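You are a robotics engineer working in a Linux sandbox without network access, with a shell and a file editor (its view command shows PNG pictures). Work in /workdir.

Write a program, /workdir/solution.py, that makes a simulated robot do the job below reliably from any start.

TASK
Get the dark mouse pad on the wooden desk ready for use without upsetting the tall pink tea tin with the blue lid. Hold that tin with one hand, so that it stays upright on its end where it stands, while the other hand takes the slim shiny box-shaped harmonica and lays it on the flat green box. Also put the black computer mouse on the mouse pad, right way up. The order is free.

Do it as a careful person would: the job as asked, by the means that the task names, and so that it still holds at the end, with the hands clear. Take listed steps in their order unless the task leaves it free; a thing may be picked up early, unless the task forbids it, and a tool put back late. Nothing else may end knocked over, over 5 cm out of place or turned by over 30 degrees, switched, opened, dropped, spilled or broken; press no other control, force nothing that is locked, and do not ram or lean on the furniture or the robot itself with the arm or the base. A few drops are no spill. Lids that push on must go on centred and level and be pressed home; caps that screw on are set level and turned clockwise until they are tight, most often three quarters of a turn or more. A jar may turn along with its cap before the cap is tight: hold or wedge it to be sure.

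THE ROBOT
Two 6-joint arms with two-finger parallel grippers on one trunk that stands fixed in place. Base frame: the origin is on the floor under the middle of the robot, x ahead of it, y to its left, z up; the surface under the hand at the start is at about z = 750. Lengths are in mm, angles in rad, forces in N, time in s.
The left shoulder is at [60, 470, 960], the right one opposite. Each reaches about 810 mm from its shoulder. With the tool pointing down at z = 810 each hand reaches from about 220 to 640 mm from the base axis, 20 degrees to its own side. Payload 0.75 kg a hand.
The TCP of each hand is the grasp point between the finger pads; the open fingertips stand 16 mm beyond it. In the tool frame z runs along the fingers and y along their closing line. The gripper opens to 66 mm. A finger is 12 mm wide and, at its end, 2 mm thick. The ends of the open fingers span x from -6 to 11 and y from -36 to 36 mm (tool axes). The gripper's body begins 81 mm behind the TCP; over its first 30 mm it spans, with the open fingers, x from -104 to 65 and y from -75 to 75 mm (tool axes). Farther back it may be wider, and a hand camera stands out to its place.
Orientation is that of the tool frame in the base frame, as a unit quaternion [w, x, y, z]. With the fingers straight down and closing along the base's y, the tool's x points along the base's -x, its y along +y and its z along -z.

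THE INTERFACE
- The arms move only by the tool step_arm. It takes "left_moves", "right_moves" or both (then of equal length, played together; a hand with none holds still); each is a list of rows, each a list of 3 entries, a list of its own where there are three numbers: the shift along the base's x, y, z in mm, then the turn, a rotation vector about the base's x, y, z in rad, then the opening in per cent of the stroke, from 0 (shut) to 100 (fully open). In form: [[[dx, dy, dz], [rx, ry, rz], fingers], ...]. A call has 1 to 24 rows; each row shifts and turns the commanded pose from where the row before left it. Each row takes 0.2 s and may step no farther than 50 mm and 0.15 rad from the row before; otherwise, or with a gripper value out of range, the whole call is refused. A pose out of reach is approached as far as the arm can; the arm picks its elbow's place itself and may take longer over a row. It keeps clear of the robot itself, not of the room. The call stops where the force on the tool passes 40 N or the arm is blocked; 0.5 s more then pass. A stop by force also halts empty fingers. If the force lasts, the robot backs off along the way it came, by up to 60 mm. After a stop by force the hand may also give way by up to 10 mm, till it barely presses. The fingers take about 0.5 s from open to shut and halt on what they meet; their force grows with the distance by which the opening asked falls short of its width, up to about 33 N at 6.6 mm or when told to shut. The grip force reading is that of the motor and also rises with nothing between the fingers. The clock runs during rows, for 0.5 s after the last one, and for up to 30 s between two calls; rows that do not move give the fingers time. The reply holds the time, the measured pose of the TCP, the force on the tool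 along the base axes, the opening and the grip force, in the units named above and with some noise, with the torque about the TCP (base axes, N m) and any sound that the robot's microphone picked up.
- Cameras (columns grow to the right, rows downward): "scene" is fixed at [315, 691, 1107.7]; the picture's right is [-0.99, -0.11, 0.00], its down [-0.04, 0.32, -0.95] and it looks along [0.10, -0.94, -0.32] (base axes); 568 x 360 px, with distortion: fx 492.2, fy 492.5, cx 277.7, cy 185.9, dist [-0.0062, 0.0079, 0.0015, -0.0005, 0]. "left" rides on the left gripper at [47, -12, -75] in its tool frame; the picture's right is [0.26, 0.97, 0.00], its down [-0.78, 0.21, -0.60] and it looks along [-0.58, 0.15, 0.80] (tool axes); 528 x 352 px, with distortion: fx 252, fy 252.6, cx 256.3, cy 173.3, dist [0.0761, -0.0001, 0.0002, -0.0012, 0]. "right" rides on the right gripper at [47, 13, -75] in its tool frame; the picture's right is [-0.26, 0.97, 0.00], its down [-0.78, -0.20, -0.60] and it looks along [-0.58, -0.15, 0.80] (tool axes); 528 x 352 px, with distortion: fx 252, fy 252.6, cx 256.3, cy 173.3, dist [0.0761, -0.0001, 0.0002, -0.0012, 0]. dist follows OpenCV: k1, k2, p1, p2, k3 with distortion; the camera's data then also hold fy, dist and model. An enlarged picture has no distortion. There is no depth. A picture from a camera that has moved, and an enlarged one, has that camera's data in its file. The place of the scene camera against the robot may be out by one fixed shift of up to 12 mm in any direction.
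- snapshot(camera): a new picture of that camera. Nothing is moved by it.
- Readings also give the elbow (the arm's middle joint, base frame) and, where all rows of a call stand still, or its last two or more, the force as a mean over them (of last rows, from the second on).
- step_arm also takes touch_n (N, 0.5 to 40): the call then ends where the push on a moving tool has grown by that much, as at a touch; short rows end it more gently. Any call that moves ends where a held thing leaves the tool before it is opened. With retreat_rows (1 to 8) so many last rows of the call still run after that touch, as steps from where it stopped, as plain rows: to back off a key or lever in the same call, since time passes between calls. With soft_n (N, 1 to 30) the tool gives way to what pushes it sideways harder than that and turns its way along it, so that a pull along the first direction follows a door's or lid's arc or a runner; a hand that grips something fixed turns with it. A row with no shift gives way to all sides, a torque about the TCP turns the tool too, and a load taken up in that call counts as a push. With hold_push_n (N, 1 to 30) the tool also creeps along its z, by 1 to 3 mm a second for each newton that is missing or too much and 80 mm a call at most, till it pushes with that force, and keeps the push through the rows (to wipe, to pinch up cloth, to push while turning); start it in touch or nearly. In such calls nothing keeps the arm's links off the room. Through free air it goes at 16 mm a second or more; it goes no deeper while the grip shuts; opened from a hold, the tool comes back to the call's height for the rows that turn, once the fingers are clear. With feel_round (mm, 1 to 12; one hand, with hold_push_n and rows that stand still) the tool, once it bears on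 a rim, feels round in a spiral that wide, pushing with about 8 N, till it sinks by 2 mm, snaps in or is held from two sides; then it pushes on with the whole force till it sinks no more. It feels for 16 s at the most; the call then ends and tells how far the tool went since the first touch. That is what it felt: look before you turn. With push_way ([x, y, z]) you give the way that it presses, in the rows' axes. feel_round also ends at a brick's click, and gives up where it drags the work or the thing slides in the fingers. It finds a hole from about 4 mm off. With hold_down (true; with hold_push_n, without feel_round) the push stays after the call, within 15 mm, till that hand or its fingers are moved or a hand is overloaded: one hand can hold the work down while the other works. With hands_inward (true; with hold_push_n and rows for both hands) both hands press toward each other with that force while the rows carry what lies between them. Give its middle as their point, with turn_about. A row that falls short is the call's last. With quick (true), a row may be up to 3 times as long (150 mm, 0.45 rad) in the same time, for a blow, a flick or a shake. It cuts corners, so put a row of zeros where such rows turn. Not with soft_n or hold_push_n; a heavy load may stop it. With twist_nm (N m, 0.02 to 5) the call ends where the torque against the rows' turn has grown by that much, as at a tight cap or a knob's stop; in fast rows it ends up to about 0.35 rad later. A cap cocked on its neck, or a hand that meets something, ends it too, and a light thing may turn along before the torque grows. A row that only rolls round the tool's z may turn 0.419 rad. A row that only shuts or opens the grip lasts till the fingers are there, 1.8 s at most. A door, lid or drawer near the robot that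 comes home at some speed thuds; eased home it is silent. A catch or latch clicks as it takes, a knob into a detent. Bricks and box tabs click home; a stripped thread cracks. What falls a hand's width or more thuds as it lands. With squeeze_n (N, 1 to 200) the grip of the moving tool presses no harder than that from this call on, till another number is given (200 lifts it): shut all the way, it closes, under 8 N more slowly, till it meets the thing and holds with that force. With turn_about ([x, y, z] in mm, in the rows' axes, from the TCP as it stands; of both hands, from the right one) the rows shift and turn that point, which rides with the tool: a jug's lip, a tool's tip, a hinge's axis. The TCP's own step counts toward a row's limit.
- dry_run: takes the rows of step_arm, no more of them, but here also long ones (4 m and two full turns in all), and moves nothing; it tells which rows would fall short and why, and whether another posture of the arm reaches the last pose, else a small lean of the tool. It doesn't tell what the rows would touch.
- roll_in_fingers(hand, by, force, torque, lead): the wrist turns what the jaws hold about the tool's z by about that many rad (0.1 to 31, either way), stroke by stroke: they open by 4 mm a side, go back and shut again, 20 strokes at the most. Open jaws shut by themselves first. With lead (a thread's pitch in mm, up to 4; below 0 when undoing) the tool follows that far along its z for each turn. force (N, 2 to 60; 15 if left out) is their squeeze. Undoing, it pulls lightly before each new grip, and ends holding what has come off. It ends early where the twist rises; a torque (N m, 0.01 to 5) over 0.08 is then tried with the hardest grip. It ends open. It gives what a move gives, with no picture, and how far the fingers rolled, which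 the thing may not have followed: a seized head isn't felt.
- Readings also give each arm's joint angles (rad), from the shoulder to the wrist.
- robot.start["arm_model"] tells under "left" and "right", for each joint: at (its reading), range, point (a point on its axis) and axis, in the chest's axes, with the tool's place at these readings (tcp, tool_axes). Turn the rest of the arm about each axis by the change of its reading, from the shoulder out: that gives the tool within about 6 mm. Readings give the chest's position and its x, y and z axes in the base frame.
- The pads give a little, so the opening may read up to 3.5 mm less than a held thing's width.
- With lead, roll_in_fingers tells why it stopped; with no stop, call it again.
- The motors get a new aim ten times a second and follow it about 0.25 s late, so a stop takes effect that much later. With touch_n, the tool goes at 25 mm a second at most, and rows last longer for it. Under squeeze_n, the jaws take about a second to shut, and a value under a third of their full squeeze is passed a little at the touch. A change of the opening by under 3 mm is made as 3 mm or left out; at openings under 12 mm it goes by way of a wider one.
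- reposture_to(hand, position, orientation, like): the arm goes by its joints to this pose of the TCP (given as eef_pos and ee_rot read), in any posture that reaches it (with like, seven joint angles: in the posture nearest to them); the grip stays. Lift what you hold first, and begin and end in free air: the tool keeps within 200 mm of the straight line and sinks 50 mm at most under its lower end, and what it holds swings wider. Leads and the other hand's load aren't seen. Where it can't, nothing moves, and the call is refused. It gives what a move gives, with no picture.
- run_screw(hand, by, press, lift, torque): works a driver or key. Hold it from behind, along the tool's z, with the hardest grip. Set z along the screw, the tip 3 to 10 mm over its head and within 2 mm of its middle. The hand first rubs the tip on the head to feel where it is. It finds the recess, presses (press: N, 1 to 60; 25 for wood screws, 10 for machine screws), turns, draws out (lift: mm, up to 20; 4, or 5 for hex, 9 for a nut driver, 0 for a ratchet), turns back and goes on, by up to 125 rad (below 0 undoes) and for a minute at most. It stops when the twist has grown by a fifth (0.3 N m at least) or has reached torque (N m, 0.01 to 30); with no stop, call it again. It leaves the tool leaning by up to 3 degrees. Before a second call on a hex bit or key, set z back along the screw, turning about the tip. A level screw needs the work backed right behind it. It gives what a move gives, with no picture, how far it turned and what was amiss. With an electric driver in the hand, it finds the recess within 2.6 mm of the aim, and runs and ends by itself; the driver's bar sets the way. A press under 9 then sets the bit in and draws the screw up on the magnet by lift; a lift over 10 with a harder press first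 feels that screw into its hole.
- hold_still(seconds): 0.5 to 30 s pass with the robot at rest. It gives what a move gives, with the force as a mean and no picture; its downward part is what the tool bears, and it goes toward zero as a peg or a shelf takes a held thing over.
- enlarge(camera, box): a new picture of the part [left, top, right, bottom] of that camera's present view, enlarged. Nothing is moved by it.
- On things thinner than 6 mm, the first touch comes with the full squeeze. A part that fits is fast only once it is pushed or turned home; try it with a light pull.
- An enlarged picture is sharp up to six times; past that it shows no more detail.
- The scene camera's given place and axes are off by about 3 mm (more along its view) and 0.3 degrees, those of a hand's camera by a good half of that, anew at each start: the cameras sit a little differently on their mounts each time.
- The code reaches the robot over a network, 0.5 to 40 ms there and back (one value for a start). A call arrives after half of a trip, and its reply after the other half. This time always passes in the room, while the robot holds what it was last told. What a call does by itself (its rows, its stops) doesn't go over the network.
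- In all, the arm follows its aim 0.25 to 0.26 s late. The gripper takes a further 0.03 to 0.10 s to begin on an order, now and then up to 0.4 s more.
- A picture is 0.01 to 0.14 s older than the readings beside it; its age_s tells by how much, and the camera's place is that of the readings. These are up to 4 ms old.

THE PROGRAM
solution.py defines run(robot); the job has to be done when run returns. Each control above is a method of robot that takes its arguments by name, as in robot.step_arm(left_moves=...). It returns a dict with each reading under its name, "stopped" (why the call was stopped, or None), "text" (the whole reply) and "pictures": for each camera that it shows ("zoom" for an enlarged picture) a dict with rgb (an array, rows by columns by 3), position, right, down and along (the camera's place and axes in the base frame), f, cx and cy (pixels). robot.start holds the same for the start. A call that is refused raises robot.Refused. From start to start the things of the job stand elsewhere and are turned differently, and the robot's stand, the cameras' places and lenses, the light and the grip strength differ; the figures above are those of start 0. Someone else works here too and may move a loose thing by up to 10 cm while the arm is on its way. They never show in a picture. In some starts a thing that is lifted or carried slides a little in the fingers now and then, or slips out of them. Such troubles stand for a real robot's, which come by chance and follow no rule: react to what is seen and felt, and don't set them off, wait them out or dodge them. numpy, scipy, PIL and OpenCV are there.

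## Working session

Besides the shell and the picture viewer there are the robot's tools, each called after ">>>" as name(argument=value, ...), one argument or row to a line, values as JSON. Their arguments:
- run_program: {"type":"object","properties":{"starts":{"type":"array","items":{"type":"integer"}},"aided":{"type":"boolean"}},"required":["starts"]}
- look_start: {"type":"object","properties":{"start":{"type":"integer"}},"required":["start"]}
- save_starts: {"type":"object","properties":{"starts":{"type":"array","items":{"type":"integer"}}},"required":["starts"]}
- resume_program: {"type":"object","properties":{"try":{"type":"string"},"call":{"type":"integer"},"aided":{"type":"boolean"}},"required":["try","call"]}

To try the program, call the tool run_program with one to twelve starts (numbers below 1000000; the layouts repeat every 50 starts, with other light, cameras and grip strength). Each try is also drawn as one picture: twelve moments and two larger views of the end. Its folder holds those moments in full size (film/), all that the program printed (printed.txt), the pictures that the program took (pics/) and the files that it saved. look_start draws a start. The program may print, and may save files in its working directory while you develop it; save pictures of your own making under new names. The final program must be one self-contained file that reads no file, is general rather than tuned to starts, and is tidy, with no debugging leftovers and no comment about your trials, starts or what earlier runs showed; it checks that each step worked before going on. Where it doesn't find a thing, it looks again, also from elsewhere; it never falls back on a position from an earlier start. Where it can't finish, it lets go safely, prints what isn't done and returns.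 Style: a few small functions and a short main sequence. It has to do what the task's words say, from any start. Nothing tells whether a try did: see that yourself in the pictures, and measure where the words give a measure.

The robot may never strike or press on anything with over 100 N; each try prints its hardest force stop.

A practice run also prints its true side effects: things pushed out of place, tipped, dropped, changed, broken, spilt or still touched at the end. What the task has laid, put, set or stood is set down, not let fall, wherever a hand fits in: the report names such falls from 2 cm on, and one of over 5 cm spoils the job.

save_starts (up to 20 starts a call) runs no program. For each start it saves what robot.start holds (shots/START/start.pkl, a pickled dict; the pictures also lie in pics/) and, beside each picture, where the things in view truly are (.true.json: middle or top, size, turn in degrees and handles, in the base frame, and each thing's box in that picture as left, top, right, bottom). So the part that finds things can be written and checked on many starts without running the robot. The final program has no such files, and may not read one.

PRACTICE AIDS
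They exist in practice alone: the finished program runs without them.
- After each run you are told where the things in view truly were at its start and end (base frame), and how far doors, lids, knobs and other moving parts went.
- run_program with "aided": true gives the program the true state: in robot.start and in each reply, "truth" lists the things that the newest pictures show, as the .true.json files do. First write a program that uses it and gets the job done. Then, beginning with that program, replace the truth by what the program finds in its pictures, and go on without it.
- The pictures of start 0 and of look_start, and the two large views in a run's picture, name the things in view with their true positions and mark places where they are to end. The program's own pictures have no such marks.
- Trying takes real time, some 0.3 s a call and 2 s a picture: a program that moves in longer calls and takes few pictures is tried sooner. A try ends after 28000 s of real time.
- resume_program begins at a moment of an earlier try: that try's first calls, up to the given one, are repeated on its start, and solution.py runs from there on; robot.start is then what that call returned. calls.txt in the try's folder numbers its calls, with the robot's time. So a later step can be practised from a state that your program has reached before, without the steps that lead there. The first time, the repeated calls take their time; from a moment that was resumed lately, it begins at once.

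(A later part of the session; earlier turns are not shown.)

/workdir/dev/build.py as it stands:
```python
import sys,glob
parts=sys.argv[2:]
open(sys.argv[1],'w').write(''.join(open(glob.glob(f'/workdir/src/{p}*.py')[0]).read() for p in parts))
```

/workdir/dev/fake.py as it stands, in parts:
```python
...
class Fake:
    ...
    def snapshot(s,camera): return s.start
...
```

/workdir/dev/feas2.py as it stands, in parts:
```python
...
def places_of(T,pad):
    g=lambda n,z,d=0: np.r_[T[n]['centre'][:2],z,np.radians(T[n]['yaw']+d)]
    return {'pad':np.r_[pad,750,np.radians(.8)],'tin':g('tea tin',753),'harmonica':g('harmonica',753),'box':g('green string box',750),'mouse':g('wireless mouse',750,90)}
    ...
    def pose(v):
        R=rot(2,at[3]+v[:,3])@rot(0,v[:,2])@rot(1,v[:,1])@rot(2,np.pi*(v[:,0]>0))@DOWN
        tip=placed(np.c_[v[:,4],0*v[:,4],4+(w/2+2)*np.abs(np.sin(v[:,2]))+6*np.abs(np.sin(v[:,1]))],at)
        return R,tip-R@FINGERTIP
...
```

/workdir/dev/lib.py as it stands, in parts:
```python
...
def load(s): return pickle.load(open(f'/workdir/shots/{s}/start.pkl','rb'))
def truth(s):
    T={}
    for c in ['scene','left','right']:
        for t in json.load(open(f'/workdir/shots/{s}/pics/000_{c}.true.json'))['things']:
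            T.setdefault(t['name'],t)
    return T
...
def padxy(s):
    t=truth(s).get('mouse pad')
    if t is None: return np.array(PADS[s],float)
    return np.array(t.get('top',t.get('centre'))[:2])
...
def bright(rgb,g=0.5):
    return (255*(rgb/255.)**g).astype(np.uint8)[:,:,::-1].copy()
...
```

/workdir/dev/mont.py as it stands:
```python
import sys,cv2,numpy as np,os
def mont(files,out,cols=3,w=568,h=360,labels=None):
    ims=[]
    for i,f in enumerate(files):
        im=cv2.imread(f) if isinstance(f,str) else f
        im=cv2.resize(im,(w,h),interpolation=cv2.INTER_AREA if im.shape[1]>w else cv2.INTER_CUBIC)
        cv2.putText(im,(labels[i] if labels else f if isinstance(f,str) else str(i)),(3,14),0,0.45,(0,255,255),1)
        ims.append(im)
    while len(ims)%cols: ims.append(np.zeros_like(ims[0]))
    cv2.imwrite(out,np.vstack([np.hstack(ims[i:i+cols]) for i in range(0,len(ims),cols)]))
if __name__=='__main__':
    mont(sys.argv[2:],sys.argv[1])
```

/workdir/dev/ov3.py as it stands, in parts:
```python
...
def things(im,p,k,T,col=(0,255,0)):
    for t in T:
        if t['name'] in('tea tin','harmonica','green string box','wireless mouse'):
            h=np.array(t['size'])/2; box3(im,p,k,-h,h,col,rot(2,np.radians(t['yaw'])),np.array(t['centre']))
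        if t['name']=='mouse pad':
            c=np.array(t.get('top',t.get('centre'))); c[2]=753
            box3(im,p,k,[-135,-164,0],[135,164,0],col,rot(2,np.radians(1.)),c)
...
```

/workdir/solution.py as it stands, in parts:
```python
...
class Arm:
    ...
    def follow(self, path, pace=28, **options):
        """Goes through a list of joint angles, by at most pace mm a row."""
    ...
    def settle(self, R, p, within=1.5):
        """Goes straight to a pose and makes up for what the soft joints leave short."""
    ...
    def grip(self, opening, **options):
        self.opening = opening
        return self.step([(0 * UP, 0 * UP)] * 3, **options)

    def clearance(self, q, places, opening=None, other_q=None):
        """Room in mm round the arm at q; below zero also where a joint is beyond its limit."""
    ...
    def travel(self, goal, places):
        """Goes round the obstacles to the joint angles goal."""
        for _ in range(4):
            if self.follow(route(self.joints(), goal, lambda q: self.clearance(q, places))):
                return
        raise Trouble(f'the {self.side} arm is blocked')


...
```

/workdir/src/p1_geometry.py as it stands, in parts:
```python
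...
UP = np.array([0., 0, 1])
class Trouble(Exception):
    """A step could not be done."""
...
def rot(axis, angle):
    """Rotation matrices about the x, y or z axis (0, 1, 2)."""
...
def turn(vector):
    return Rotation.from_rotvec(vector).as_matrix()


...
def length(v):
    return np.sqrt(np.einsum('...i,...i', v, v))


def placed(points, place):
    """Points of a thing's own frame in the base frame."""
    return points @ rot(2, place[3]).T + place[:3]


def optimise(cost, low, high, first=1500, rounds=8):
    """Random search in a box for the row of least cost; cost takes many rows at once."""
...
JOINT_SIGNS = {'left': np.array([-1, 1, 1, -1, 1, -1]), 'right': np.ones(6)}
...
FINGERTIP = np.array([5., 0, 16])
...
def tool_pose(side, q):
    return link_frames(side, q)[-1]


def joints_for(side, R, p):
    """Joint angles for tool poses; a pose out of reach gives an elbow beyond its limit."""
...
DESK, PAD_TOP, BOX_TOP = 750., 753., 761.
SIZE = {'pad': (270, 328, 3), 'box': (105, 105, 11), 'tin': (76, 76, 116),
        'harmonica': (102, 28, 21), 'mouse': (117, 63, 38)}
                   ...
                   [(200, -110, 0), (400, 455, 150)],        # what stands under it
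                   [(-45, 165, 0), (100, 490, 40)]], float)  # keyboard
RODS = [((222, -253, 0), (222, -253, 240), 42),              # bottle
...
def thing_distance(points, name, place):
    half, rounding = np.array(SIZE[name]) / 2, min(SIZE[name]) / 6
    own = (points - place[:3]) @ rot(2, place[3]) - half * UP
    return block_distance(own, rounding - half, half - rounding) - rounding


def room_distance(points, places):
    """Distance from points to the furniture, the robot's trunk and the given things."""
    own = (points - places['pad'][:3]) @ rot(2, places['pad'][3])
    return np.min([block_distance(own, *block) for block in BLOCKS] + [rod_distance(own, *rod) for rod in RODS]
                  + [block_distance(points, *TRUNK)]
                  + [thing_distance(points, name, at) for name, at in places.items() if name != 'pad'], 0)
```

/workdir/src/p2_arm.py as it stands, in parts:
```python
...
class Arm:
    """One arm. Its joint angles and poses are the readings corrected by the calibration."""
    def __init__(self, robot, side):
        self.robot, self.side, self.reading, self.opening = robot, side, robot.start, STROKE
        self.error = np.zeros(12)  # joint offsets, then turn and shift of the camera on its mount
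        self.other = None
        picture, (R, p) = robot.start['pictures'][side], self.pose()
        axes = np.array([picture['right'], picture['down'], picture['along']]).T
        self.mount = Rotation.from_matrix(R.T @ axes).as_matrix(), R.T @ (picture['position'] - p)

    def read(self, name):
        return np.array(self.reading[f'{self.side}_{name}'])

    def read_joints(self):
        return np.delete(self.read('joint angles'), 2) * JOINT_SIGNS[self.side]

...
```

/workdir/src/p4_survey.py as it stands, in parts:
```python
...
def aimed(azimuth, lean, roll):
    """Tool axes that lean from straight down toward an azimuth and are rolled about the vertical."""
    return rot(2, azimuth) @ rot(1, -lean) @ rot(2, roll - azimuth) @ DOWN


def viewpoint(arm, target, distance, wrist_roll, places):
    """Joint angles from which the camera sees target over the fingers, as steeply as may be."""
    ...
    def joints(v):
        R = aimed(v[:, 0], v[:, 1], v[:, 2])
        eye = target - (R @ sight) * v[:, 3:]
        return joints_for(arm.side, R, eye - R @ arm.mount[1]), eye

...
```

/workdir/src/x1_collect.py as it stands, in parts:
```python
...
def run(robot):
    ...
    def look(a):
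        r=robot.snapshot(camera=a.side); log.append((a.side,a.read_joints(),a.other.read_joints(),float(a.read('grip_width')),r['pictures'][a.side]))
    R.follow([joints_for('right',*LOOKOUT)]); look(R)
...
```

>>> run_program(
  starts=[0,28],
  aided=true,
)

```text
start 0: the program ran to its end; ended at 76 s after 27 calls; force stops 0; side effects: none; picture: runs/008_start0/film.png
truly, at the start (base frame, mm): tea tin middle [484.0, 79.0, 809.0], turned 43.0 degrees; harmonica middle [598.0, 27.0, 763.0], turned -70.0 degrees; green string box middle [400.0, -200.0, 755.0], turned -90.0 degrees; wireless mouse middle [537.0, -191.0, 769.0], turned -45.0 degrees; mouse pad top [555.0, 41.0, 753.0], turned -90.0 degrees; foam windscreen middle [344.0, 242.0, 981.0], turned 136.0 degrees; microphone middle [337.0, 237.0, 949.0], turned to -0.0 degrees (shut -25.0, open 25.0); microphone plug middle [319.0, 223.0, 866.0], turned -90.0 degrees; microphone cable middle [345.0, 246.0, 868.0]; lid middle [484.0, 79.0, 860.0], turned 43.0 degrees; boom head middle [389.0, 297.0, 903.0], turned to -0.0 degrees (shut -45.0, open 12.0); forward arrow key middle [534.0, 217.0, 778.0], slid to -0.0 (shut 0.0, open 4.0); down arrow key middle [534.0, 236.0, 778.0], slid to -0.0 (shut 0.0, open 4.0); end key middle [553.0, 217.0, 780.0], slid to -0.0 (shut 0.0, open 4.0); back arrow key middle [535.0, 256.0, 778.0], slid to -0.0 (shut 0.0, open 4.0); up arrow key middle [553.0, 236.0, 780.0], slid to -0.0 (shut 0.0, open 4.0)
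truly, at the end (base frame, mm): tea tin middle [484.0, 79.0, 809.0], turned 43.0 degrees; harmonica middle [598.0, 27.0, 763.0], turned -70.0 degrees; green string box middle [400.0, -200.0, 755.0], turned -90.0 degrees; wireless mouse middle [537.0, -191.0, 769.0], turned -45.0 degrees; mouse pad top [555.0, 41.0, 753.0], turned -90.0 degrees; lid middle [484.0, 79.0, 860.0], turned 43.0 degrees; mouse pad middle [555.0, 41.0, 751.0], turned -89.0 degrees; monitor power button middle [714.0, -18.0, 881.0], slid to -0.0 (shut 0.0, open 2.0); end key middle [553.0, 217.0, 780.0], slid to -0.0 (shut 0.0, open 4.0); forward arrow key middle [534.0, 217.0, 778.0], slid to -0.0 (shut 0.0, open 4.0); page down key middle [572.0, 216.0, 782.0], slid to -0.0 (shut 0.0, open 4.0); page up key middle [591.0, 216.0, 784.0], slid to -0.0 (shut 0.0, open 4.0); foam windscreen middle [344.0, 242.0, 981.0], turned 136.0 degrees; home key middle [610.0, 215.0, 786.0], slid to -0.0 (shut 0.0, open 4.0); microphone middle [337.0, 237.0, 949.0], turned to -0.0 degrees (shut -25.0, open 25.0); up arrow key middle [553.0, 236.0, 780.0], slid to -0.0 (shut 0.0, open 4.0)
truly, parts that move: microphone turns from -25 (shut) to 25 (open) degrees: -0 at the start, -0 to -0 on the way, -0 at the end; boom head turns from -45 (shut) to 12 (open) degrees: -0 at the start, -0 to -0 on the way, -0 at the end; forward arrow key slides from 0 (shut) to 4 (open) mm: -0 at the start, -0 to -0 on the way, -0 at the end; down arrow key slides from 0 (shut) to 4 (open) mm: -0 at the start, -0 to -0 on the way, -0 at the end; end key slides from 0 (shut) to 4 (open) mm: -0 at the start, -0 to -0 on the way, -0 at the end; back arrow key slides from 0 (shut) to 4 (open) mm: -0 at the start, -0 to -0 on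 the way, -0 at the end; up arrow key slides from 0 (shut) to 4 (open) mm: -0 at the start, -0 to -0 on the way, -0 at the end; boom upper arm turns from -12 (shut) to 45 (open) degrees: 0 at the start, 0 to 0 on the way, 0 at the end
left [-0.62  0.71  0.86 -0.24  1.26 -1.78] [ 0.    0.06 -0.13 -0.01  0.1  -0.01] None 7.579016447067261

start 28: the program ran to its end; ended at 69 s after 27 calls; force stops 0; side effects: none; picture: runs/008_start28/film.png
truly, at the start (base frame, mm): tea tin middle [562.0, 147.0, 809.0], turned -37.0 degrees; harmonica middle [433.0, 146.0, 763.0], turned -121.0 degrees; green string box middle [365.0, -177.0, 755.0], turned -7.0 degrees; wireless mouse middle [512.0, -166.0, 769.0], turned -52.0 degrees; mouse pad top [505.0, 91.0, 753.0], turned -90.0 degrees; computer glass door middle [492.0, -257.0, 958.0], turned to 0.0 degrees (shut 0.0, open 42.0); toy robot middle [363.0, -281.0, 820.0], turned -140.0 degrees; green string box flap middle [365.0, -178.0, 761.0], turned to -0.0 degrees (shut 0.0, open 150.0); mouse back button middle [493.0, -144.0, 769.0], slid to -0.0 (shut 0.0, open 1.0); mobile phone middle [336.0, 730.0, 754.0], turned -78.0 degrees; mouse forward button middle [506.0, -134.0, 769.0], slid to -0.0 (shut 0.0, open 1.0); orange usb stick middle [324.0, 805.0, 754.0], turned -71.0 degrees; main mouse button middle [526.0, -135.0, 774.0], slid to -0.0 (shut 0.0, open 1.0); tuner power button middle [363.0, 836.0, 768.0], slid to -0.0 (shut 0.0, open 2.0); scroll wheel middle [537.0, -147.0, 772.0], turned to 0.0 degrees (shut 0.0, open 360.0); second mouse button middle [546.0, -160.0, 773.0], slid to -0.0 (shut 0.0, open 1.0)
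truly, at the end (base frame, mm): tea tin middle [562.0, 147.0, 809.0], turned -37.0 degrees; harmonica middle [433.0, 146.0, 763.0], turned -121.0 degrees; green string box middle [365.0, -177.0, 755.0], turned -7.0 degrees; wireless mouse middle [512.0, -166.0, 769.0], turned -52.0 degrees; mouse pad top [505.0, 91.0, 753.0], turned -90.0 degrees; lid middle [562.0, 147.0, 860.0], turned -37.0 degrees; monitor power button middle [664.0, 32.0, 881.0], slid to -0.0 (shut 0.0, open 2.0); monitor middle [682.0, 262.0, 1021.0], turned to 0.0 degrees (shut -4.0, open 4.0); mouse pad middle [505.0, 91.0, 751.0], turned -89.0 degrees; page down key middle [522.0, 266.0, 782.0], slid to -0.0 (shut 0.0, open 4.0); page up key middle [541.0, 266.0, 784.0], slid to -0.0 (shut 0.0, open 4.0); end key middle [503.0, 267.0, 780.0], slid to -0.0 (shut 0.0, open 4.0); home key middle [560.0, 265.0, 786.0], slid to -0.0 (shut 0.0, open 4.0); forward arrow key middle [484.0, 267.0, 778.0], slid to -0.0 (shut 0.0, open 4.0); up arrow key middle [503.0, 286.0, 780.0], slid to -0.0 (shut 0.0, open 4.0); down arrow key middle [484.0, 287.0, 778.0], slid to -0.0 (shut 0.0, open 4.0)
truly, parts that move: computer glass door turns from 0 (shut) to 42 (open) degrees: 0 at the start, 0 to 0 on the way, 0 at the end; green string box flap turns from 0 (shut) to 150 (open) degrees: -0 at the start, -0 to -0 on the way, -0 at the end; mouse back button slides from 0 (shut) to 1 (open) mm: -0 at the start, -0 to -0 on the way, -0 at the end; mouse forward button slides from 0 (shut) to 1 (open) mm: -0 at the start, -0 to -0 on the way, -0 at the end; main mouse button slides from 0 (shut) to 1 (open) mm: -0 at the start, -0 to -0 on the way, -0 at the end; tuner power button slides from 0 (shut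) to 2 (open) mm: -0 at the start, -0 to -0 on the way, -0 at the end; scroll wheel turns from 0 (shut) to 360 (open) degrees: 0 at the start, 0 to 0 on the way, 0 at the end; second mouse button slides from 0 (shut) to 1 (open) mm: -0 at the start, -0 to -0 on the way, -0 at the end
```

```bash
cd /workdir/dev; python - <<'E'
from lib import *
from mont import mont
ims=[]
for f in ['008_start0','008_start28']:
    s,pad,m,L=pickle.load(open(f'../runs/{f}/log.pkl','rb')); ims+=[bright(l[-1]['rgb'],.7) for l in L]
mont(ims,'m1.png',cols=4,w=420,h=280)
E
```

```text
(no output)
```

View /workdir/dev/m1.png

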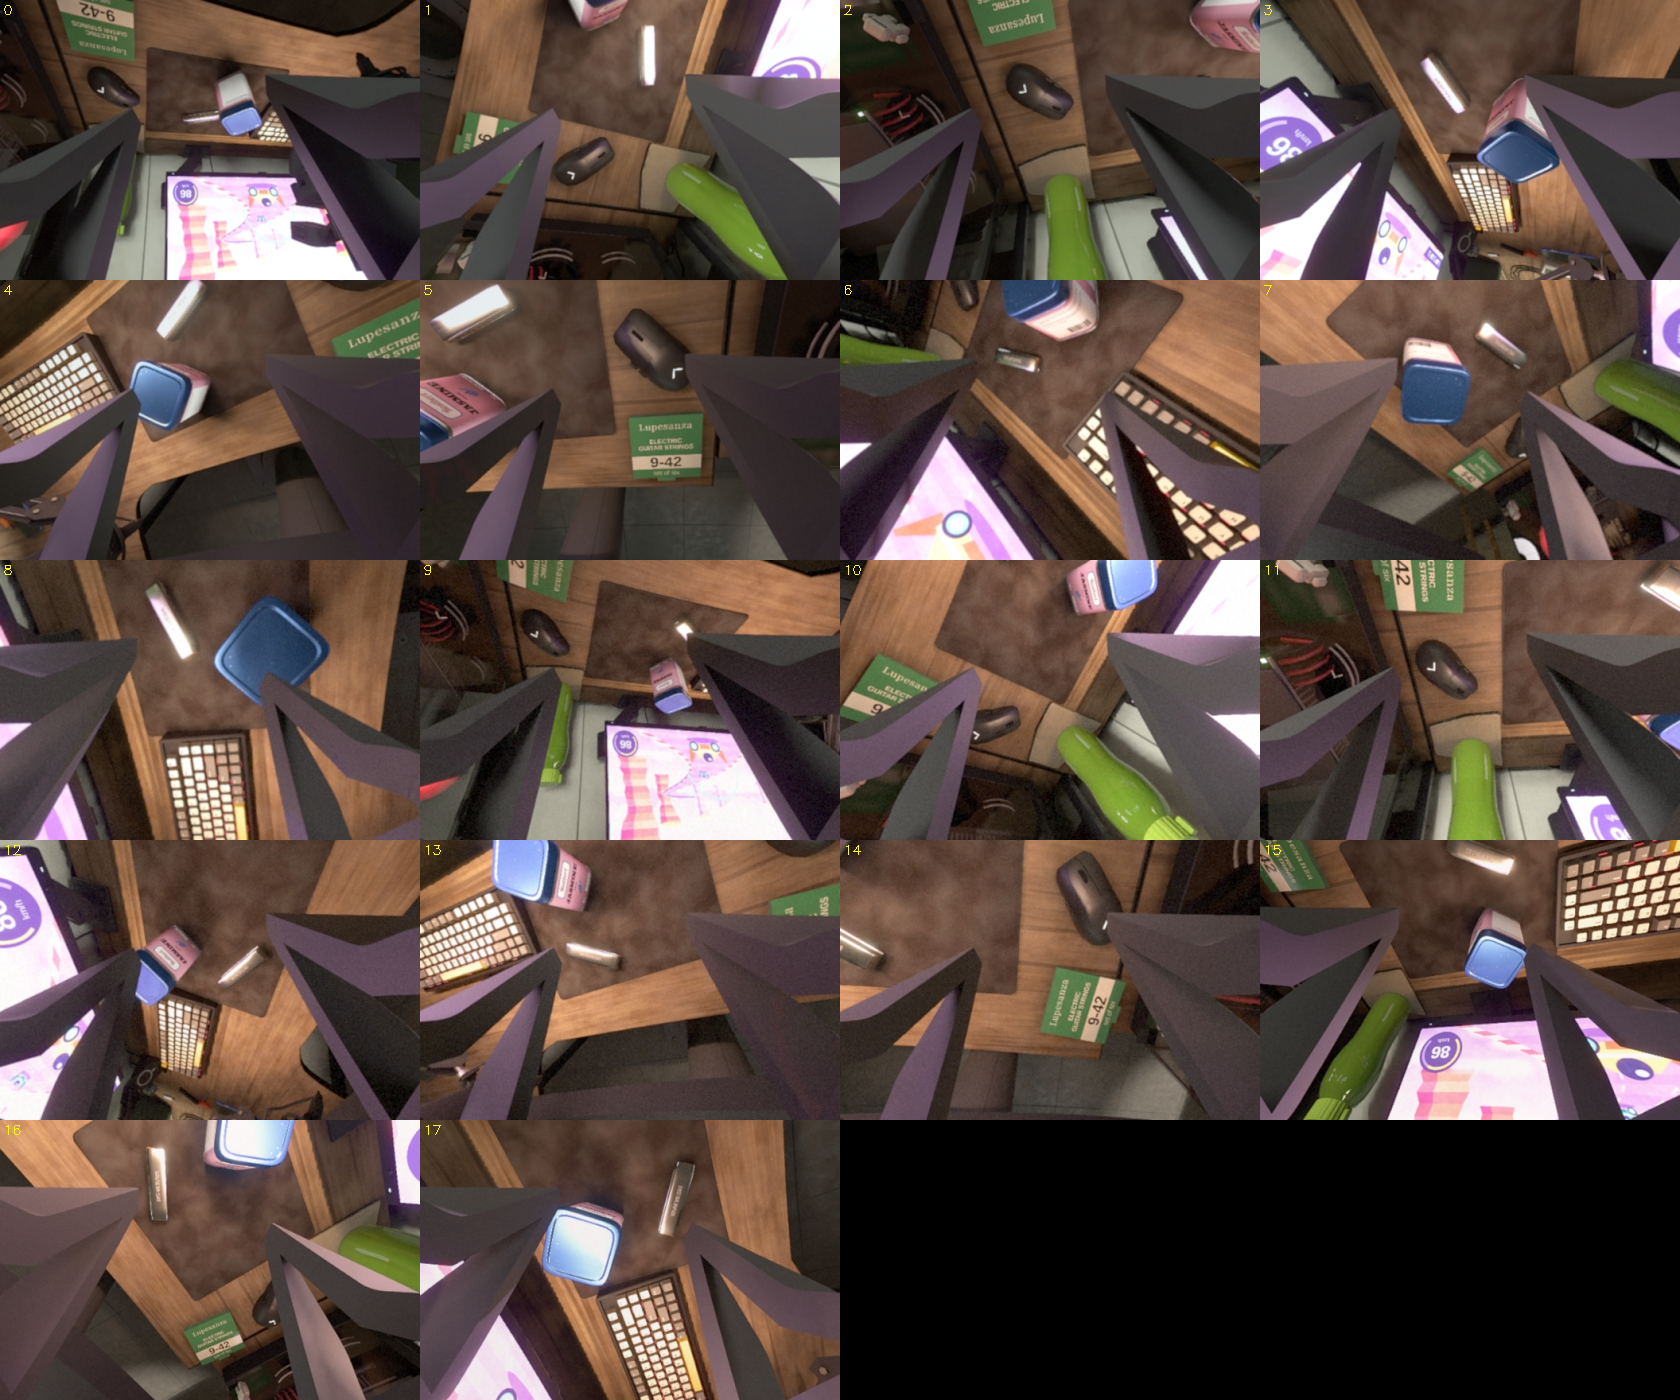

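```bash
cd /workdir/src; cat > p3_vision.py <<'E'


# ---------------------------------------------------------------- finding things in pictures

def slab(name, corner, heights):
    """Corner points of a block with rounded upright edges."""
    angles = np.linspace(0, np.pi / 2, 5)
    quarter = np.array(SIZE[name][:2]) / 2 - corner + corner * np.c_[np.cos(angles), np.sin(angles)]
    return np.array([(sx * x, sy * y, z) for x, y in quarter for sx in (1, -1) for sy in (1, -1) for z in heights])


def mouse_shell():
    """Points on the mouse, front toward +x, from (x, half width, height) of its cross sections."""
    sections = [(-58.5, 5, 10), (-55, 15, 19), (-46, 24, 28), (-34, 30, 35), (-20, 31.5, 38), (0, 30, 37),
                (20, 29, 33), (40, 27.5, 27), (52, 25, 22), (58.5, 19, 18)]
    profile = [(.93, .03), (1, .3), (.9, .65), (.55, .92), (0, 1)]
    return np.array([(x, side * y * half, z * top) for x, half, top in sections for y, z in profile for side in (1, -1)])


SHAPE = {'pad': slab('pad', 9, [2]), 'box': slab('box', 1, [0, 11]), 'tin': slab('tin', 15, [1, 115]),
         'harmonica': slab('harmonica', 2, [2, 18]), 'mouse': mouse_shell()}
RIM_HEIGHT = {'pad': 2, 'box': 9, 'tin': 112, 'harmonica': 14, 'mouse': 14}
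# Weights on the logarithms of red, green and blue that make a thing stand out from the desk and the pad.
TINT = {'pad': (-1.3, 0, .2), 'box': (-2, 2, 0), 'tin': (-1.2, 0, 1.4), 'harmonica': (-.9, 0, 1.6),
        'mouse': (-1.5, 0, .7)}
FINGER = np.array([(x, y, z) for z, xs, ys in ((19, (-4, 14), (-2, 6)), (-45, (-29, 30), (4, 32)))
                   for x in xs for y in ys], float)


def sample(image, pixels):
    flat = pixels.reshape(len(pixels), -1, 2).astype(np.float32)
    return cv2.remap(image, flat, None, cv2.INTER_LINEAR).reshape(pixels.shape[:-1] + image.shape[2:])


class View:
    """A new picture from a hand's camera."""

    def __init__(self, arm):
        picture = arm.robot.snapshot(camera=arm.side)['pictures'][arm.side]
        self.arm, self.q = arm, arm.read_joints()
        self.focal, self.centre = np.array([picture['f'], picture.get('fy', picture['f'])]), [picture['cx'], picture['cy']]
        self.distortion = picture.get('dist', np.zeros(5))
        self.colour = np.log(cv2.GaussianBlur(picture['rgb'].astype(np.float32), (0, 0), .8) + 6)
        self.open = np.zeros(self.colour.shape[:2], np.float32)
        self.open[2:-2, 2:-2] = 1
        R, p = arm.pose()
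        for side in (1, -1):
            finger = (FINGER + (0, arm.read('grip_width') / 2, 0)) * (1, side, 1)
            cv2.fillConvexPoly(self.open, cv2.convexHull(self.project(p + finger @ R.T).astype(np.int32)), 0)

    def camera(self, error=None):
        error = self.arm.error if error is None else error
        R, p = tool_pose(self.arm.side, self.q + error[:6])
        return R @ turn(error[6:9]) @ self.arm.mount[0], p + R @ (self.arm.mount[1] + error[9:])

    def project(self, points, error=None):
        R, eye = self.camera(error)
        ahead = (points - eye) @ R
        flat = ahead[..., :2] / np.maximum(ahead[..., 2:], 1)
        square = np.minimum((flat**2).sum(-1, keepdims=True), 2)
        return flat * (1 + self.distortion[0] * square + self.distortion[1] * square**2) * self.focal + self.centre

    def shows(self, points, blockers):
        """Which points are in the picture and hidden neither by the fingers nor by the blockers."""
        seen = sample(self.open, self.project(points)) > .99
        if blockers:
            rays = points + np.geomspace(.01, .9, 14)[:, None, None] * (self.camera()[1] - points)
            seen &= room_distance(rays, blockers).min(0) > 2
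        return seen

    def tinted(self, name):
        return self.colour @ np.float32(TINT[name])


def rim(flat, points, spacing):
    """Evenly spaced points round the hull of flat, with the hull's outward normals there."""
    hull = cv2.convexHull(flat.astype(np.float32), returnPoints=False).ravel()
    hull = np.r_[hull, hull[0]]
    sides = np.diff(flat[hull], axis=0)
    run = np.r_[0, np.cumsum(length(sides))]
    at = np.linspace(0, run[-1], int(np.clip(run[-1] / spacing, 24, 160)), endpoint=False)
    along = sides[np.searchsorted(run, at, 'right') - 1]
    return (np.array([np.interp(at, run, column) for column in points[hull].T]).T,
            along[:, ::-1] * (1, -1) / length(along)[:, None])


class Outline:
    """The visible outline of a thing in a view, and the contrast across it when moved out by OFFSETS pixels."""
    OFFSETS = np.arange(-50, 50.1, .5)

    def __init__(self, view, name, place, places):
        R, eye = view.camera()
        ahead = (placed(SHAPE[name], place) - eye) @ R
        points, normals = rim(view.focal * ahead[:, :2] / np.maximum(ahead[:, 2:], 1), SHAPE[name], 5)
        blockers = places and {other: at for other, at in places.items() if other != name or name == 'pad'}
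        seen = view.shows(placed(points, place), blockers) & (ahead[:, 2].min() > 20)
        self.view, self.points, self.normals, self.share = view, points[seen], normals[seen], seen.mean()
        self.pixels = view.project(placed(self.points, place))
        if seen.any():
            lines = self.pixels[:, None] + self.OFFSETS[:, None] * self.normals[:, None]
            tint, clear = sample(view.tinted(name), lines), sample(view.open, lines) > .99
            step = (np.roll(tint, 3, 1) - np.roll(tint, -3, 1)) * np.roll(clear, 3, 1) * np.roll(clear, -3, 1)
            self.contrast = np.tanh(step / .5)

    def shift(self, place, error=None):
        """How many pixels outward the outline of a thing at place lies."""
        return ((self.view.project(placed(self.points, place), error) - self.pixels) * self.normals).sum(-1)

    def edges(self, around, window):
        """The likeliest edge near the given offsets, and its strength."""
        weighted = self.contrast * np.exp(-.5 * ((self.OFFSETS - around[:, None]) / window)**2)
        return self.OFFSETS[weighted.argmax(1)], np.maximum(weighted.max(1), 0)


def outlines(name, place, views, places):
    return [line for line in (Outline(view, name, place, places) for view in views) if line.share > .12]


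def fit(name, place, views, places, reach):
    """Moves place by up to about reach mm to where the outline has most contrast; gives it and that contrast."""
    quality = 0
    for span in (reach, reach / 3, 2):
        lines = outlines(name, place, views, places)
        if not lines:
            return place, 0
        steps = np.diag([1, 1, 0, 1.6 / SIZE[name][0]])[[0, 1, 3]]
        slopes = np.vstack([np.array([line.shift(place + step) for step in steps]).T for line in lines])
        contrast = cv2.GaussianBlur(np.vstack([line.contrast for line in lines]), (31, 1), .5 + span / 5)

        def cost(moves):
            columns = (moves @ slopes.T - Outline.OFFSETS[0]) * 2
            return -sample(contrast, np.dstack(np.broadcast_arrays(columns, np.arange(len(slopes))))).mean(1)

        move, least = optimise(cost, [-span] * 3, [span] * 3, 800, 4)
        place, quality = place + move @ steps, -least
    return place, quality


def candidates(name, height, views, places, middle, half):
    """The likeliest places of a thing in a patch of desk, from the views laid flat at the height of its rim."""
    cell = 6 if name == 'pad' else 3
    border = int(length(np.array(SIZE[name][:2])) / 2 / cell) + 2
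    axes = [m + cell * np.arange(-int(h / cell) - border, int(h / cell) + border + 1) for m, h in zip(middle, half)]
    grid = np.stack(np.meshgrid(*axes, [height + RIM_HEIGHT[name]], indexing='ij'), -1)[:, :, 0]
    total, count = 0, .5
    for view in views:
        pixels = view.project(grid)
        seen = cv2.erode(np.uint8(sample(view.open, pixels) > .99), np.ones((5, 5)))
        slope = np.array(np.gradient(cv2.GaussianBlur(sample(view.tinted(name), pixels), (0, 0), .7)))
        total, count = total + seen * slope / np.hypot(np.hypot(*slope), .15), count + seen
    slope = np.array([cv2.GaussianBlur(part / count, (0, 0), 1) for part in total])
    points, normals = rim(SHAPE[name][:, :2], SHAPE[name], 2 * cell)
    yaws = np.radians({'pad': np.arange(-9, 10, 3), 'box': np.arange(0, 90, 5), 'tin': np.arange(0, 90, 8),
                       'harmonica': np.arange(0, 180, 6), 'mouse': np.arange(0, 360, 8)}[name])
    rows, columns = np.array(grid.shape[:2]) - 2 * border
    score = np.zeros((len(yaws), rows, columns))
    for layer, R in zip(score, rot(2, yaws)):
        for (i, j), normal in zip(np.rint((points @ R.T)[:, :2] / cell).astype(int) + border, normals @ R[:2, :2].T):
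            layer -= np.tensordot(normal, slope[:, i:i + rows, j:j + columns], 1)
    found = []
    for _ in range(4):
        k, i, j = np.unravel_index(score.argmax(), score.shape)
        found.append(np.array([axes[0][i + border], axes[1][j + border], height, yaws[k]]))
        score[:, max(i - 6, 0):i + 7, max(j - 6, 0):j + 7] = -np.inf
    return found


def calibrate(arms, views, places):
    """Fits the arms' joint offsets, the cameras' mounts and the pad's place to the pad's edges in all views."""
    usual = np.tile(np.r_[np.full(6, .05), np.full(3, .005), np.full(3, 1.8)], 2)
    rough, _ = fit('pad', places['pad'], views[-1:], places, 45)
    for window in (5, 3, 1.5):
        pad, lines = places['pad'], outlines('pad', places['pad'], views, places)
        edges = [line.edges(line.shift(rough if window == 5 and line.view is views[-1] else pad), window)
                 for line in lines]

        def misfit(v):
            errors = dict(zip(arms, np.split(v[:24] * usual, 2)))
            place = pad + (v[24], v[25], 0, v[26] / 100)
            gaps = np.concatenate([(line.shift(place, errors[line.view.arm]) - offset) * strength
                                   for line, (offset, strength) in zip(lines, edges)])
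            return np.r_[gaps / (1 + (gaps / window * 2)**2)**.25 / 1.5, v[:24], v[24:26] / 100, place[3] / .03]

        v = least_squares(misfit, np.r_[np.concatenate([arm.error for arm in arms]) / usual, 0, 0, 0], max_nfev=12).x
        arms[0].error, arms[1].error = np.split(v[:24] * usual, 2)
        places['pad'] = pad + (v[24], v[25], 0, v[26] / 100)
E
cat > /workdir/dev/vis.py <<'E'
import sys,time,pickle,types,importlib,subprocess,glob
subprocess.run('python /workdir/dev/build.py /tmp/sol_v.py p1 p2 p3',shell=True); sys.path.insert(0,'/tmp')
from sol_v import *
import sol_v as S
from lib import truth,padxy,bright
from mont import mont
from feas2 import places_of
np.set_printoptions(precision=2,suppress=True,linewidth=200)
def loadlog(f):
    start,pad,m,L=pickle.load(open(f'/workdir/runs/{f}/log.pkl','rb'))
    rb=types.SimpleNamespace(start=start); A={h:Arm(rb,h) for h in ('right','left')}; V=[]
    for h,q,oq,w,pic in L:
        rb.snapshot=lambda camera:{'pictures':{h:pic}}; A[h].reading={h+'_joint angles':np.insert(q*JOINT_SIGNS[h],2,0),h+'_grip_width':w}
        v=View(A[h]); v.rgb=pic['rgb']; V.append(v)
    n=int(f.split('start')[1])%50
    return list(A.values()),V,places_of(truth(n),padxy(n))
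def draw(v,places,k=1):
    im=bright(v.rgb,.7); im[v.open<.5]//=2; im=cv2.resize(im,None,fx=k,fy=k,interpolation=cv2.INTER_CUBIC)
    for n,at in places.items():
        for u in Outline(v,n,at,places).pixels: cv2.circle(im,tuple(np.rint((u+.5)*k-.5).astype(int)),1,(0,255,255),-1)
    return im
def rel(at,pad): return np.r_[((at[:3]-pad[:3])@rot(2,pad[3]))[:2],np.degrees(at[3]-pad[3])]
PER={'box':90,'tin':90,'harmonica':180,'mouse':360}
def err(n,P,T):
    e=rel(P[n],P['pad'])-rel(T[n],T['pad']); e[2]=(e[2]+PER[n]/2)%PER[n]-PER[n]/2; return e
if __name__=='__main__':
  ims=[]
  for f in sys.argv[1:]:
    A,V,T=loadlog(f); t=time.time()
    c=[fit('pad',at,V[:1],{},25) for at in candidates('pad',DESK,V[:1],{},(520,80),(170,260))]; print(c)
    P={'pad':max(c,key=lambda a:a[1])[0]}
    for i in range(len(V)):
        calibrate(A,V[:i+1],P); print(i,P['pad']-T['pad'],np.degrees(V[i].arm.error[:9]),V[i].arm.error[9:],'%.1f'%(time.time()-t))
    for n in ('tin','box','harmonica','mouse'):
        c=[fit(n,at,V,P,10) for at in candidates(n,T[n][2],V,P,P['pad'][:2]+(-45,-85),(190,250))]
        P[n]=max(c,key=lambda a:a[1])[0]; print(n,err(n,P,T),np.array([a[1] for a in c]),'%.1f'%(time.time()-t))
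    calibrate(A,V,P); print(P['pad']-T['pad'],[(np.degrees(a.error[:9]),a.error[9:]) for a in A])
    ims+=[draw(v,P) for v in V]
  mont(ims[:9],'m1.png',cols=3,w=528,h=352)
E
cd /workdir/dev; python vis.py 008_start0 008_start28
```

```text
[(array([558.19,  27.38, 750.  ,   0.03]), np.float32(0.729764)), (array([ 562.28, -135.23,  750.  ,    0.01]), np.float32(0.59560037)), (array([559.85, -29.58, 750.  ,   0.02]), np.float32(0.55466914)), (array([558.18,  51.74, 750.  ,   0.03]), np.float32(0.6307363))]
0 [ 15.47 -26.33   0.    -0.01] [-0.79  0.65  0.34 -0.91 -0.62  0.72  0.   -0.01  0.01] [0.03 0.   0.08] 0.1
1 [ 14.76 -17.88   0.    -0.  ] [-1.69  0.36 -0.35  0.37 -0.34 -1.6  -0.01  0.01 -0.02] [0.05 0.41 0.07] 0.3
2 [  9.43 -12.31   0.    -0.01] [-1.23 -0.43  0.59  0.85 -0.96 -1.08 -0.03 -0.13 -0.02] [-0.61  0.34 -0.41] 0.4
3 [ 23.03 -27.96   0.     0.  ] [-3.    0.58 -1.6   0.23  1.01 -2.69 -0.17  0.27 -0.05] [1.41 1.62 0.45] 0.7
4 [ 11.04 -12.22   0.    -0.01] [-1.24 -0.17  0.26  0.73 -0.84 -0.83 -0.09 -0.13 -0.04] [-0.58  1.16 -0.67] 0.9
5 [ 8.7  -8.86  0.   -0.01] [-0.89  0.01 -0.06  0.76 -0.74 -0.46 -0.14 -0.14 -0.03] [-0.47  1.11 -0.76] 1.2
6 [ 3.21 -3.46  0.    0.  ] [-0.87  0.26 -1.04  1.41 -1.14  2.13 -0.01 -0.01  0.02] [-0.06  0.05  0.07] 1.6
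7 [ 2.52 -2.85  0.    0.  ] [-0.73 -0.14 -0.01  1.25 -1.52  2.73 -0.   -0.07  0.03] [-0.13 -0.22 -0.03] 1.9
8 [ 7.76 -8.08  0.   -0.01] [-1.14  0.78 -1.23  1.37 -2.    3.19  0.07  0.09  0.05] [ 1.12 -1.21 -0.12] 2.3
tin [ 0.   -0.24 -0.93] [0.74 0.42 0.3  0.38] 2.6
box [-1.88  0.92 -0.36] [0.84 0.37 0.47 0.37] 2.8
harmonica [ 0.76 -2.46 -1.01] [0.55 0.51 0.52 0.37] 3.1
mouse [-2.11  0.6  -1.46] [0.77 0.45 0.23 0.44] 3.4
[ 8.24 -8.35  0.   -0.01] [(array([-0.85,  0.03, -0.11,  0.79, -0.69, -0.48, -0.14, -0.14, -0.03]), array([-0.47,  1.13, -0.75])), (array([-1.16,  0.81, -1.29,  1.38, -2.04,  3.25,  0.08,  0.1 ,  0.05]), array([ 1.11, -1.17, -0.11]))]
[(array([501.99,  75.2 , 750.  ,  -0.02]), np.float32(0.5649814)), (array([634.63,  70.08, 750.  ,  -0.05]), np.float32(0.34138665)), (array([499.1 , -62.97, 750.  ,  -0.02]), np.float32(0.35306278)), (array([500.26, -14.22, 750.  ,  -0.02]), np.float32(0.35833007))]
0 [  9.6  -24.61   0.    -0.01] [ 0.01  0.3   0.26 -1.95  0.1  -0.5   0.02 -0.01 -0.  ] [0.   0.   0.01] 0.1
1 [ 12.44 -14.98   0.    -0.01] [-1.21  0.35 -0.5  -0.73 -0.24 -2.64 -0.03 -0.01 -0.04] [-0.18  0.39 -0.12] 0.3
2 [ 7.54 -7.5   0.   -0.01] [-0.77 -0.01  0.02 -0.2  -0.96 -1.83 -0.04 -0.11 -0.03] [-0.51  0.39 -0.43] 0.4
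3 [ 7.52 -4.74  0.   -0.01] [-0.51  0.55 -1.05 -0.5  -0.22 -1.51 -0.24 -0.02 -0.05] [-0.04  1.78 -0.51] 0.6
4 [ 6.87 -5.85  0.   -0.01] [-0.55  0.58 -1.02 -0.47 -0.13 -1.58 -0.27 -0.06 -0.05] [-0.07  1.45 -0.87] 0.9
5 [ 7.32 -8.45  0.   -0.01] [-0.62  0.17 -0.21 -0.57 -0.55 -1.6  -0.24 -0.1  -0.04] [-0.21  1.2  -1.  ] 1.1
6 [ 6.94 -7.82  0.   -0.01] [ 0.68  0.3  -0.3  -0.37 -0.89 -0.93  0.01 -0.01 -0.01] [-0.03 -0.01  0.03] 1.5
7 [ 6.32 -7.13  0.   -0.01] [-0.15  0.33 -0.55  0.17 -0.63 -2.08 -0.12 -0.06 -0.03] [-0.19  0.69 -0.11] 1.8
8 [ 6.12 -6.03  0.   -0.01] [-0.63  0.81 -1.39  0.71 -0.16 -2.14 -0.06 -0.06 -0.02] [ 0.14 -0.03  0.22] 2.3
tin [-0.69 -0.39  1.05] [0.6  0.57 0.3  0.35] 2.6
box [-0.84 -0.32 -0.07] [0.89 0.48 0.44 0.42] 2.8
harmonica [ 0.78 -0.14 -0.59] [0.53 0.46 0.33 0.51] 3.1
mouse [-0.98  0.54 -2.61] [0.79 0.43 0.3  0.32] 3.3
[ 6.14 -5.94  0.   -0.01] [(array([-0.44,  0.33, -0.49, -0.51, -0.51, -1.58, -0.23, -0.08, -0.04]), array([-0.31,  1.2 , -0.89])), (array([-0.65,  0.73, -1.22,  0.74, -0.28, -2.13, -0.06, -0.05, -0.02]), array([0.12, 0.04, 0.17]))]
```

View /workdir/dev/m1.png

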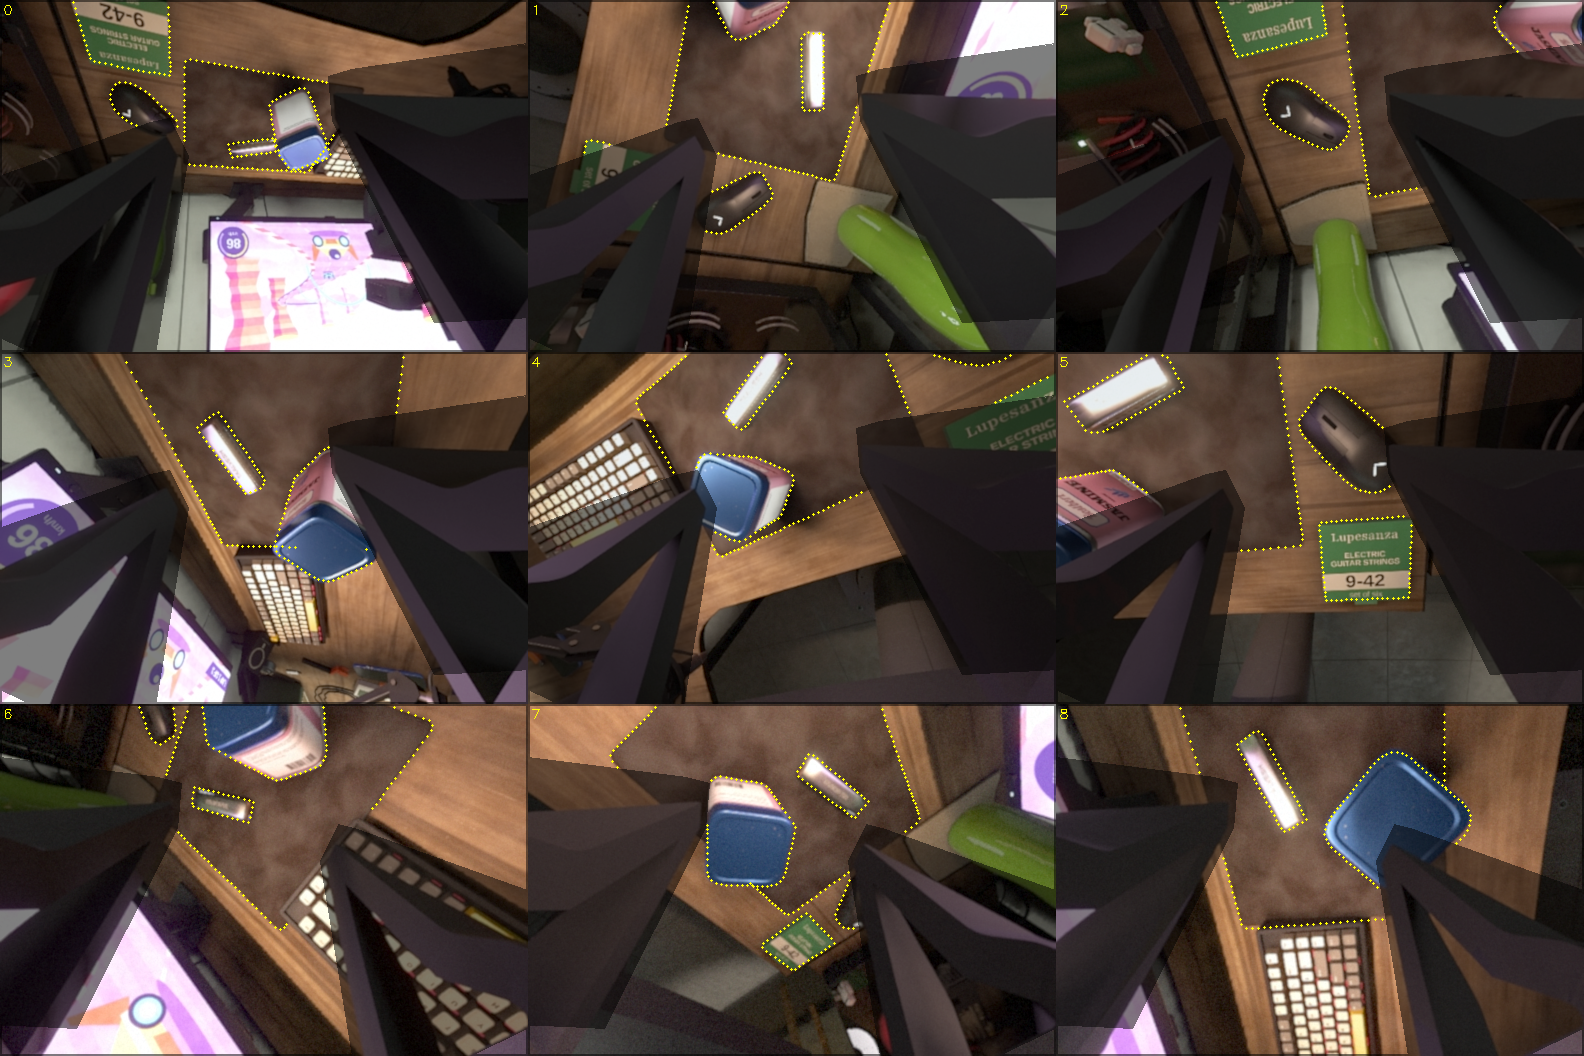

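```bash
cd /workdir/src; python - <<'E'
s=open('p3_vision.py').read()
s=s.replace("((19, (-4, 14), (-2, 6)), (-45, (-29, 30), (4, 32)))","((18, (-3, 12), (-1, 4)), (-58, (-30, 30), (5, 30)))")
s=s.replace("place[3] / .03]","place[3] / .02]")
open('p3_vision.py','w').write(s)
s=open('p1_geometry.py').read()
s=s.replace("[(-45, 165, 0), (100, 490, 40)]","[(-50, 160, 0), (105, 490, 40)]")
open('p1_geometry.py','w').write(s)
E
cat >> p4_survey.py <<'E'


LOOKOUTS = [(aimed(way, .35, way), np.array([255., -100, 1080])) for way in (.5, .9, .1)]
REST = {'left': np.array([.2, -.7, 2.1, 0, 1.6, 0]), 'right': np.array([1., -.6, 2.1, 0, 1.6, 0])}
# Views of the pad, by point looked at (pad's frame), distance and roll of the wrist.
SURVEY = {'right': [((0, -40), 400, 1.4), ((-60, -230), 330, .6), ((20, -40), 330, -.6), ((0, -20), 400, -1.7),
                    ((0, -200), 280, -2.6)],
          'left': [((0, 0), 400, 0), ((0, 20), 360, 1.5), ((0, 0), 330, -1.5)]}
PLAINLY_SEEN = {'pad': .4, 'box': .5, 'tin': .4, 'harmonica': .25, 'mouse': .3}


class Desk:
    """What the robot knows of the desk: where the things are, and the views that show them there."""

    def __init__(self, robot):
        self.left, self.right = Arm(robot, 'left'), Arm(robot, 'right')
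        self.left.other, self.right.other = self.right, self.left
        self.places, self.views, self.sightings = {}, [], {}

    def without(self, *names):
        return {name: at for name, at in self.places.items() if name not in names}

    def height_under(self, name, xy):
        """The height of the surface that a thing at xy rests on."""
        for below, top in (('box', BOX_TOP), ('pad', PAD_TOP)):
            if below in self.places and below != name and thing_distance(np.r_[xy, top - 1], below, self.places[below]) < 0:
                return top
        return DESK

    def find_pad(self):
        for R, p in LOOKOUTS:
            self.right.follow([joints_for('right', R, p)])
            self.views = [View(self.right)]
            place, quality = max((fit('pad', at, self.views, {}, 25)
                                  for at in candidates('pad', DESK, self.views, {}, (520, 80), (170, 260))),
                                 key=lambda found: found[1])
            if quality > PLAINLY_SEEN['pad']:
                self.places['pad'] = place
                return calibrate([self.left, self.right], self.views, self.places)
        raise Trouble('the mouse pad is not to be seen')

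    def look_at(self, arm, target, distance, wrist_roll):
        arm.travel(viewpoint(arm, target, distance, wrist_roll, self.places), self.places)
        return View(arm)

    def search(self, name, views):
        """Searches the pad and the desk beside it; tells whether the thing was plainly seen."""
        found, rest = [], self.without(name)
        for at in candidates(name, PAD_TOP, views, rest, self.places['pad'][:2] + (-45, -85), (190, 250)):
            at[2] = self.height_under(name, at[:2])
            found.append(fit(name, at, views, rest, 10))
        place, quality = max(found, key=lambda entry: entry[1])
        note(f'search {name}', place, quality, [round(float(f[1]), 2) for f in found])
        if quality > PLAINLY_SEEN[name]:
            self.places[name], self.sightings[name] = place, list(views)
        return quality > PLAINLY_SEEN[name]

    def survey(self):
        """Finds the pad, calibrates both arms on it and finds the things."""
        self.find_pad()
        for arm in (self.right, self.left):
            self.search('tin', self.views)
            arm.other.travel(REST[arm.other.side], self.places)
            for spot, distance, wrist_roll in SURVEY[arm.side]:
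                self.views.append(self.look_at(arm, placed(np.r_[spot, 0.], self.places['pad']), distance, wrist_roll))
                calibrate([self.left, self.right], self.views, self.places)
        for name in ('tin', 'box', 'mouse', 'harmonica'):
            if not self.search(name, self.views):
                self.find_again(name, self.right)

    def find_again(self, name, arm):
        """Looks for a thing afresh, first where it was last, then over the whole desk."""
        spots = [placed(np.r_[spot, 0.], self.places['pad']) for spot in ((0, -20), (-50, -230))] * 2
        if name in self.places:
            spots = [self.places[name][:3]] * 2 + spots
        views = []
        for count, spot in enumerate(spots):
            views.append(self.look_at(arm, spot, 320, (-.8, .8, -2, 2)[count % 4]))
            if count % 2 and self.search(name, views):
                return
        raise Trouble(f'the {name} is not to be seen')

    def still_there(self, name, view):
        """Whether a close view shows the thing about where it was; if so, its place is refined."""
        before = self.places[name]
        place, quality = fit(name, before, [view], self.places, 12)
        note(f'close {name}', place - before, quality)
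        if quality < PLAINLY_SEEN[name] or length(place[:2] - before[:2]) > 10:
            return False
        self.sightings[name] = self.sightings[name][-2:] + [view]
        self.places[name] = fit(name, place, self.sightings[name], self.places, 4)[0]
        return True
E
cat > x0_log.py <<'E'


# ---- development log
import pickle, time
np.set_printoptions(precision=2, suppress=True, linewidth=200)
LOG = {'views': [], 'notes': []}
def note(*a):
    LOG['notes'].append((len(LOG['views']), a)); open('notes.txt', 'a').write(' '.join(['[%d]' % len(LOG['views'])] + [('%.2f' % x if isinstance(x, (float, np.floating)) else str(x)) for x in a]) + '\n')
_init = View.__init__
def _logged(self, arm):
    robot = arm.robot; got = {}
    class Tap:
        def snapshot(s, camera):
            got['r'] = robot.snapshot(camera=camera); return got['r']
    arm.robot = Tap(); _init(self, arm); arm.robot = robot
    LOG['views'].append((arm.side, arm.read_joints(), arm.other.read_joints(), float(arm.read('grip_width')), got['r']['pictures'][arm.side]))
    LOG.setdefault('state', []).append(({k: v.copy() for k, v in LOG['desk'].places.items()}, arm.error.copy(), got['r'].get('truth'), got['r']['t']))
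View.__init__ = _logged
_step = Arm.step
def _logstep(self, rows, **o):
    ok = _step(self, rows, **o)
    if not ok: note('STOP', self.side, self.reading['t'], self.reading['stopped'][:100], self.read('wrist_force'), self.joints())
    return ok
Arm.step = _logstep
_dinit = Desk.__init__
def _d(self, robot):
    _dinit(self, robot); LOG['desk'] = self
Desk.__init__ = _d
_run = run
def run(robot):
    try: _run(robot)
    finally:
        d = LOG['desk']
        pickle.dump((robot.start, None, None, LOG['views']), open('log.pkl', 'wb'))
        pickle.dump((LOG.get('state'), d.places, d.left.error, d.right.error), open('state.pkl', 'wb'))
E
cat > x2_pinch.py <<'E'

def run(robot):
    desk=Desk(robot); desk.survey(); arm=desk.left
    def pose(v,depth):
        at=desk.places['tin']; az=at[3]+np.pi/4+np.pi/2*np.floor(v[:,0])
        R=aimed(az,v[:,1],az+np.pi*(v[:,2]>0)); way=np.c_[np.cos(az),np.sin(az),0*az]
        return R,at[:3]+v[:,3:4]*UP-way*depth-R@FINGERTIP
    def cost(v):
        q=np.stack([joints_for('left',*pose(v,d)) for d in (30,90)])
        return np.maximum(25-arm.clearance(q,desk.without('tin')).min(0),0)**2/10+((v[:,1]-.9)/.3)**2+10*np.maximum(.9-q[0,:,2],0)+((v[:,3]-70)/20)**2
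    v,c=optimise(cost,[0,.7,-1,50],[3.99,1.3,1,85]); note('pinch',v,c); v=v[None]
    R,p=pose(v,90); arm.travel(joints_for('left',R[0],p[0]),desk.places); arm.settle(R[0],p[0]); desk.still_there('tin',View(arm))
    for d in (55,30):
        R,p=pose(v,d); arm.settle(R[0],p[0]); note('at',arm.pose()[1]-p[0])
    View(arm)
    for n in (2,4,8,14):
        arm.grip(0,squeeze_n=n)
        for k in range(3):
            arm.reading=robot.hold_still(seconds=4); print(n,arm.read('grip_width'),arm.read('finger_force'),arm.pose()[1]-p[0],end='; ')
        print(); View(arm)
        if arm.read('grip_width')<25: break
E
cd /workdir; python dev/build.py solution.py p1 p2 p3 p4 x2 x0
```

```text
(no output)
```

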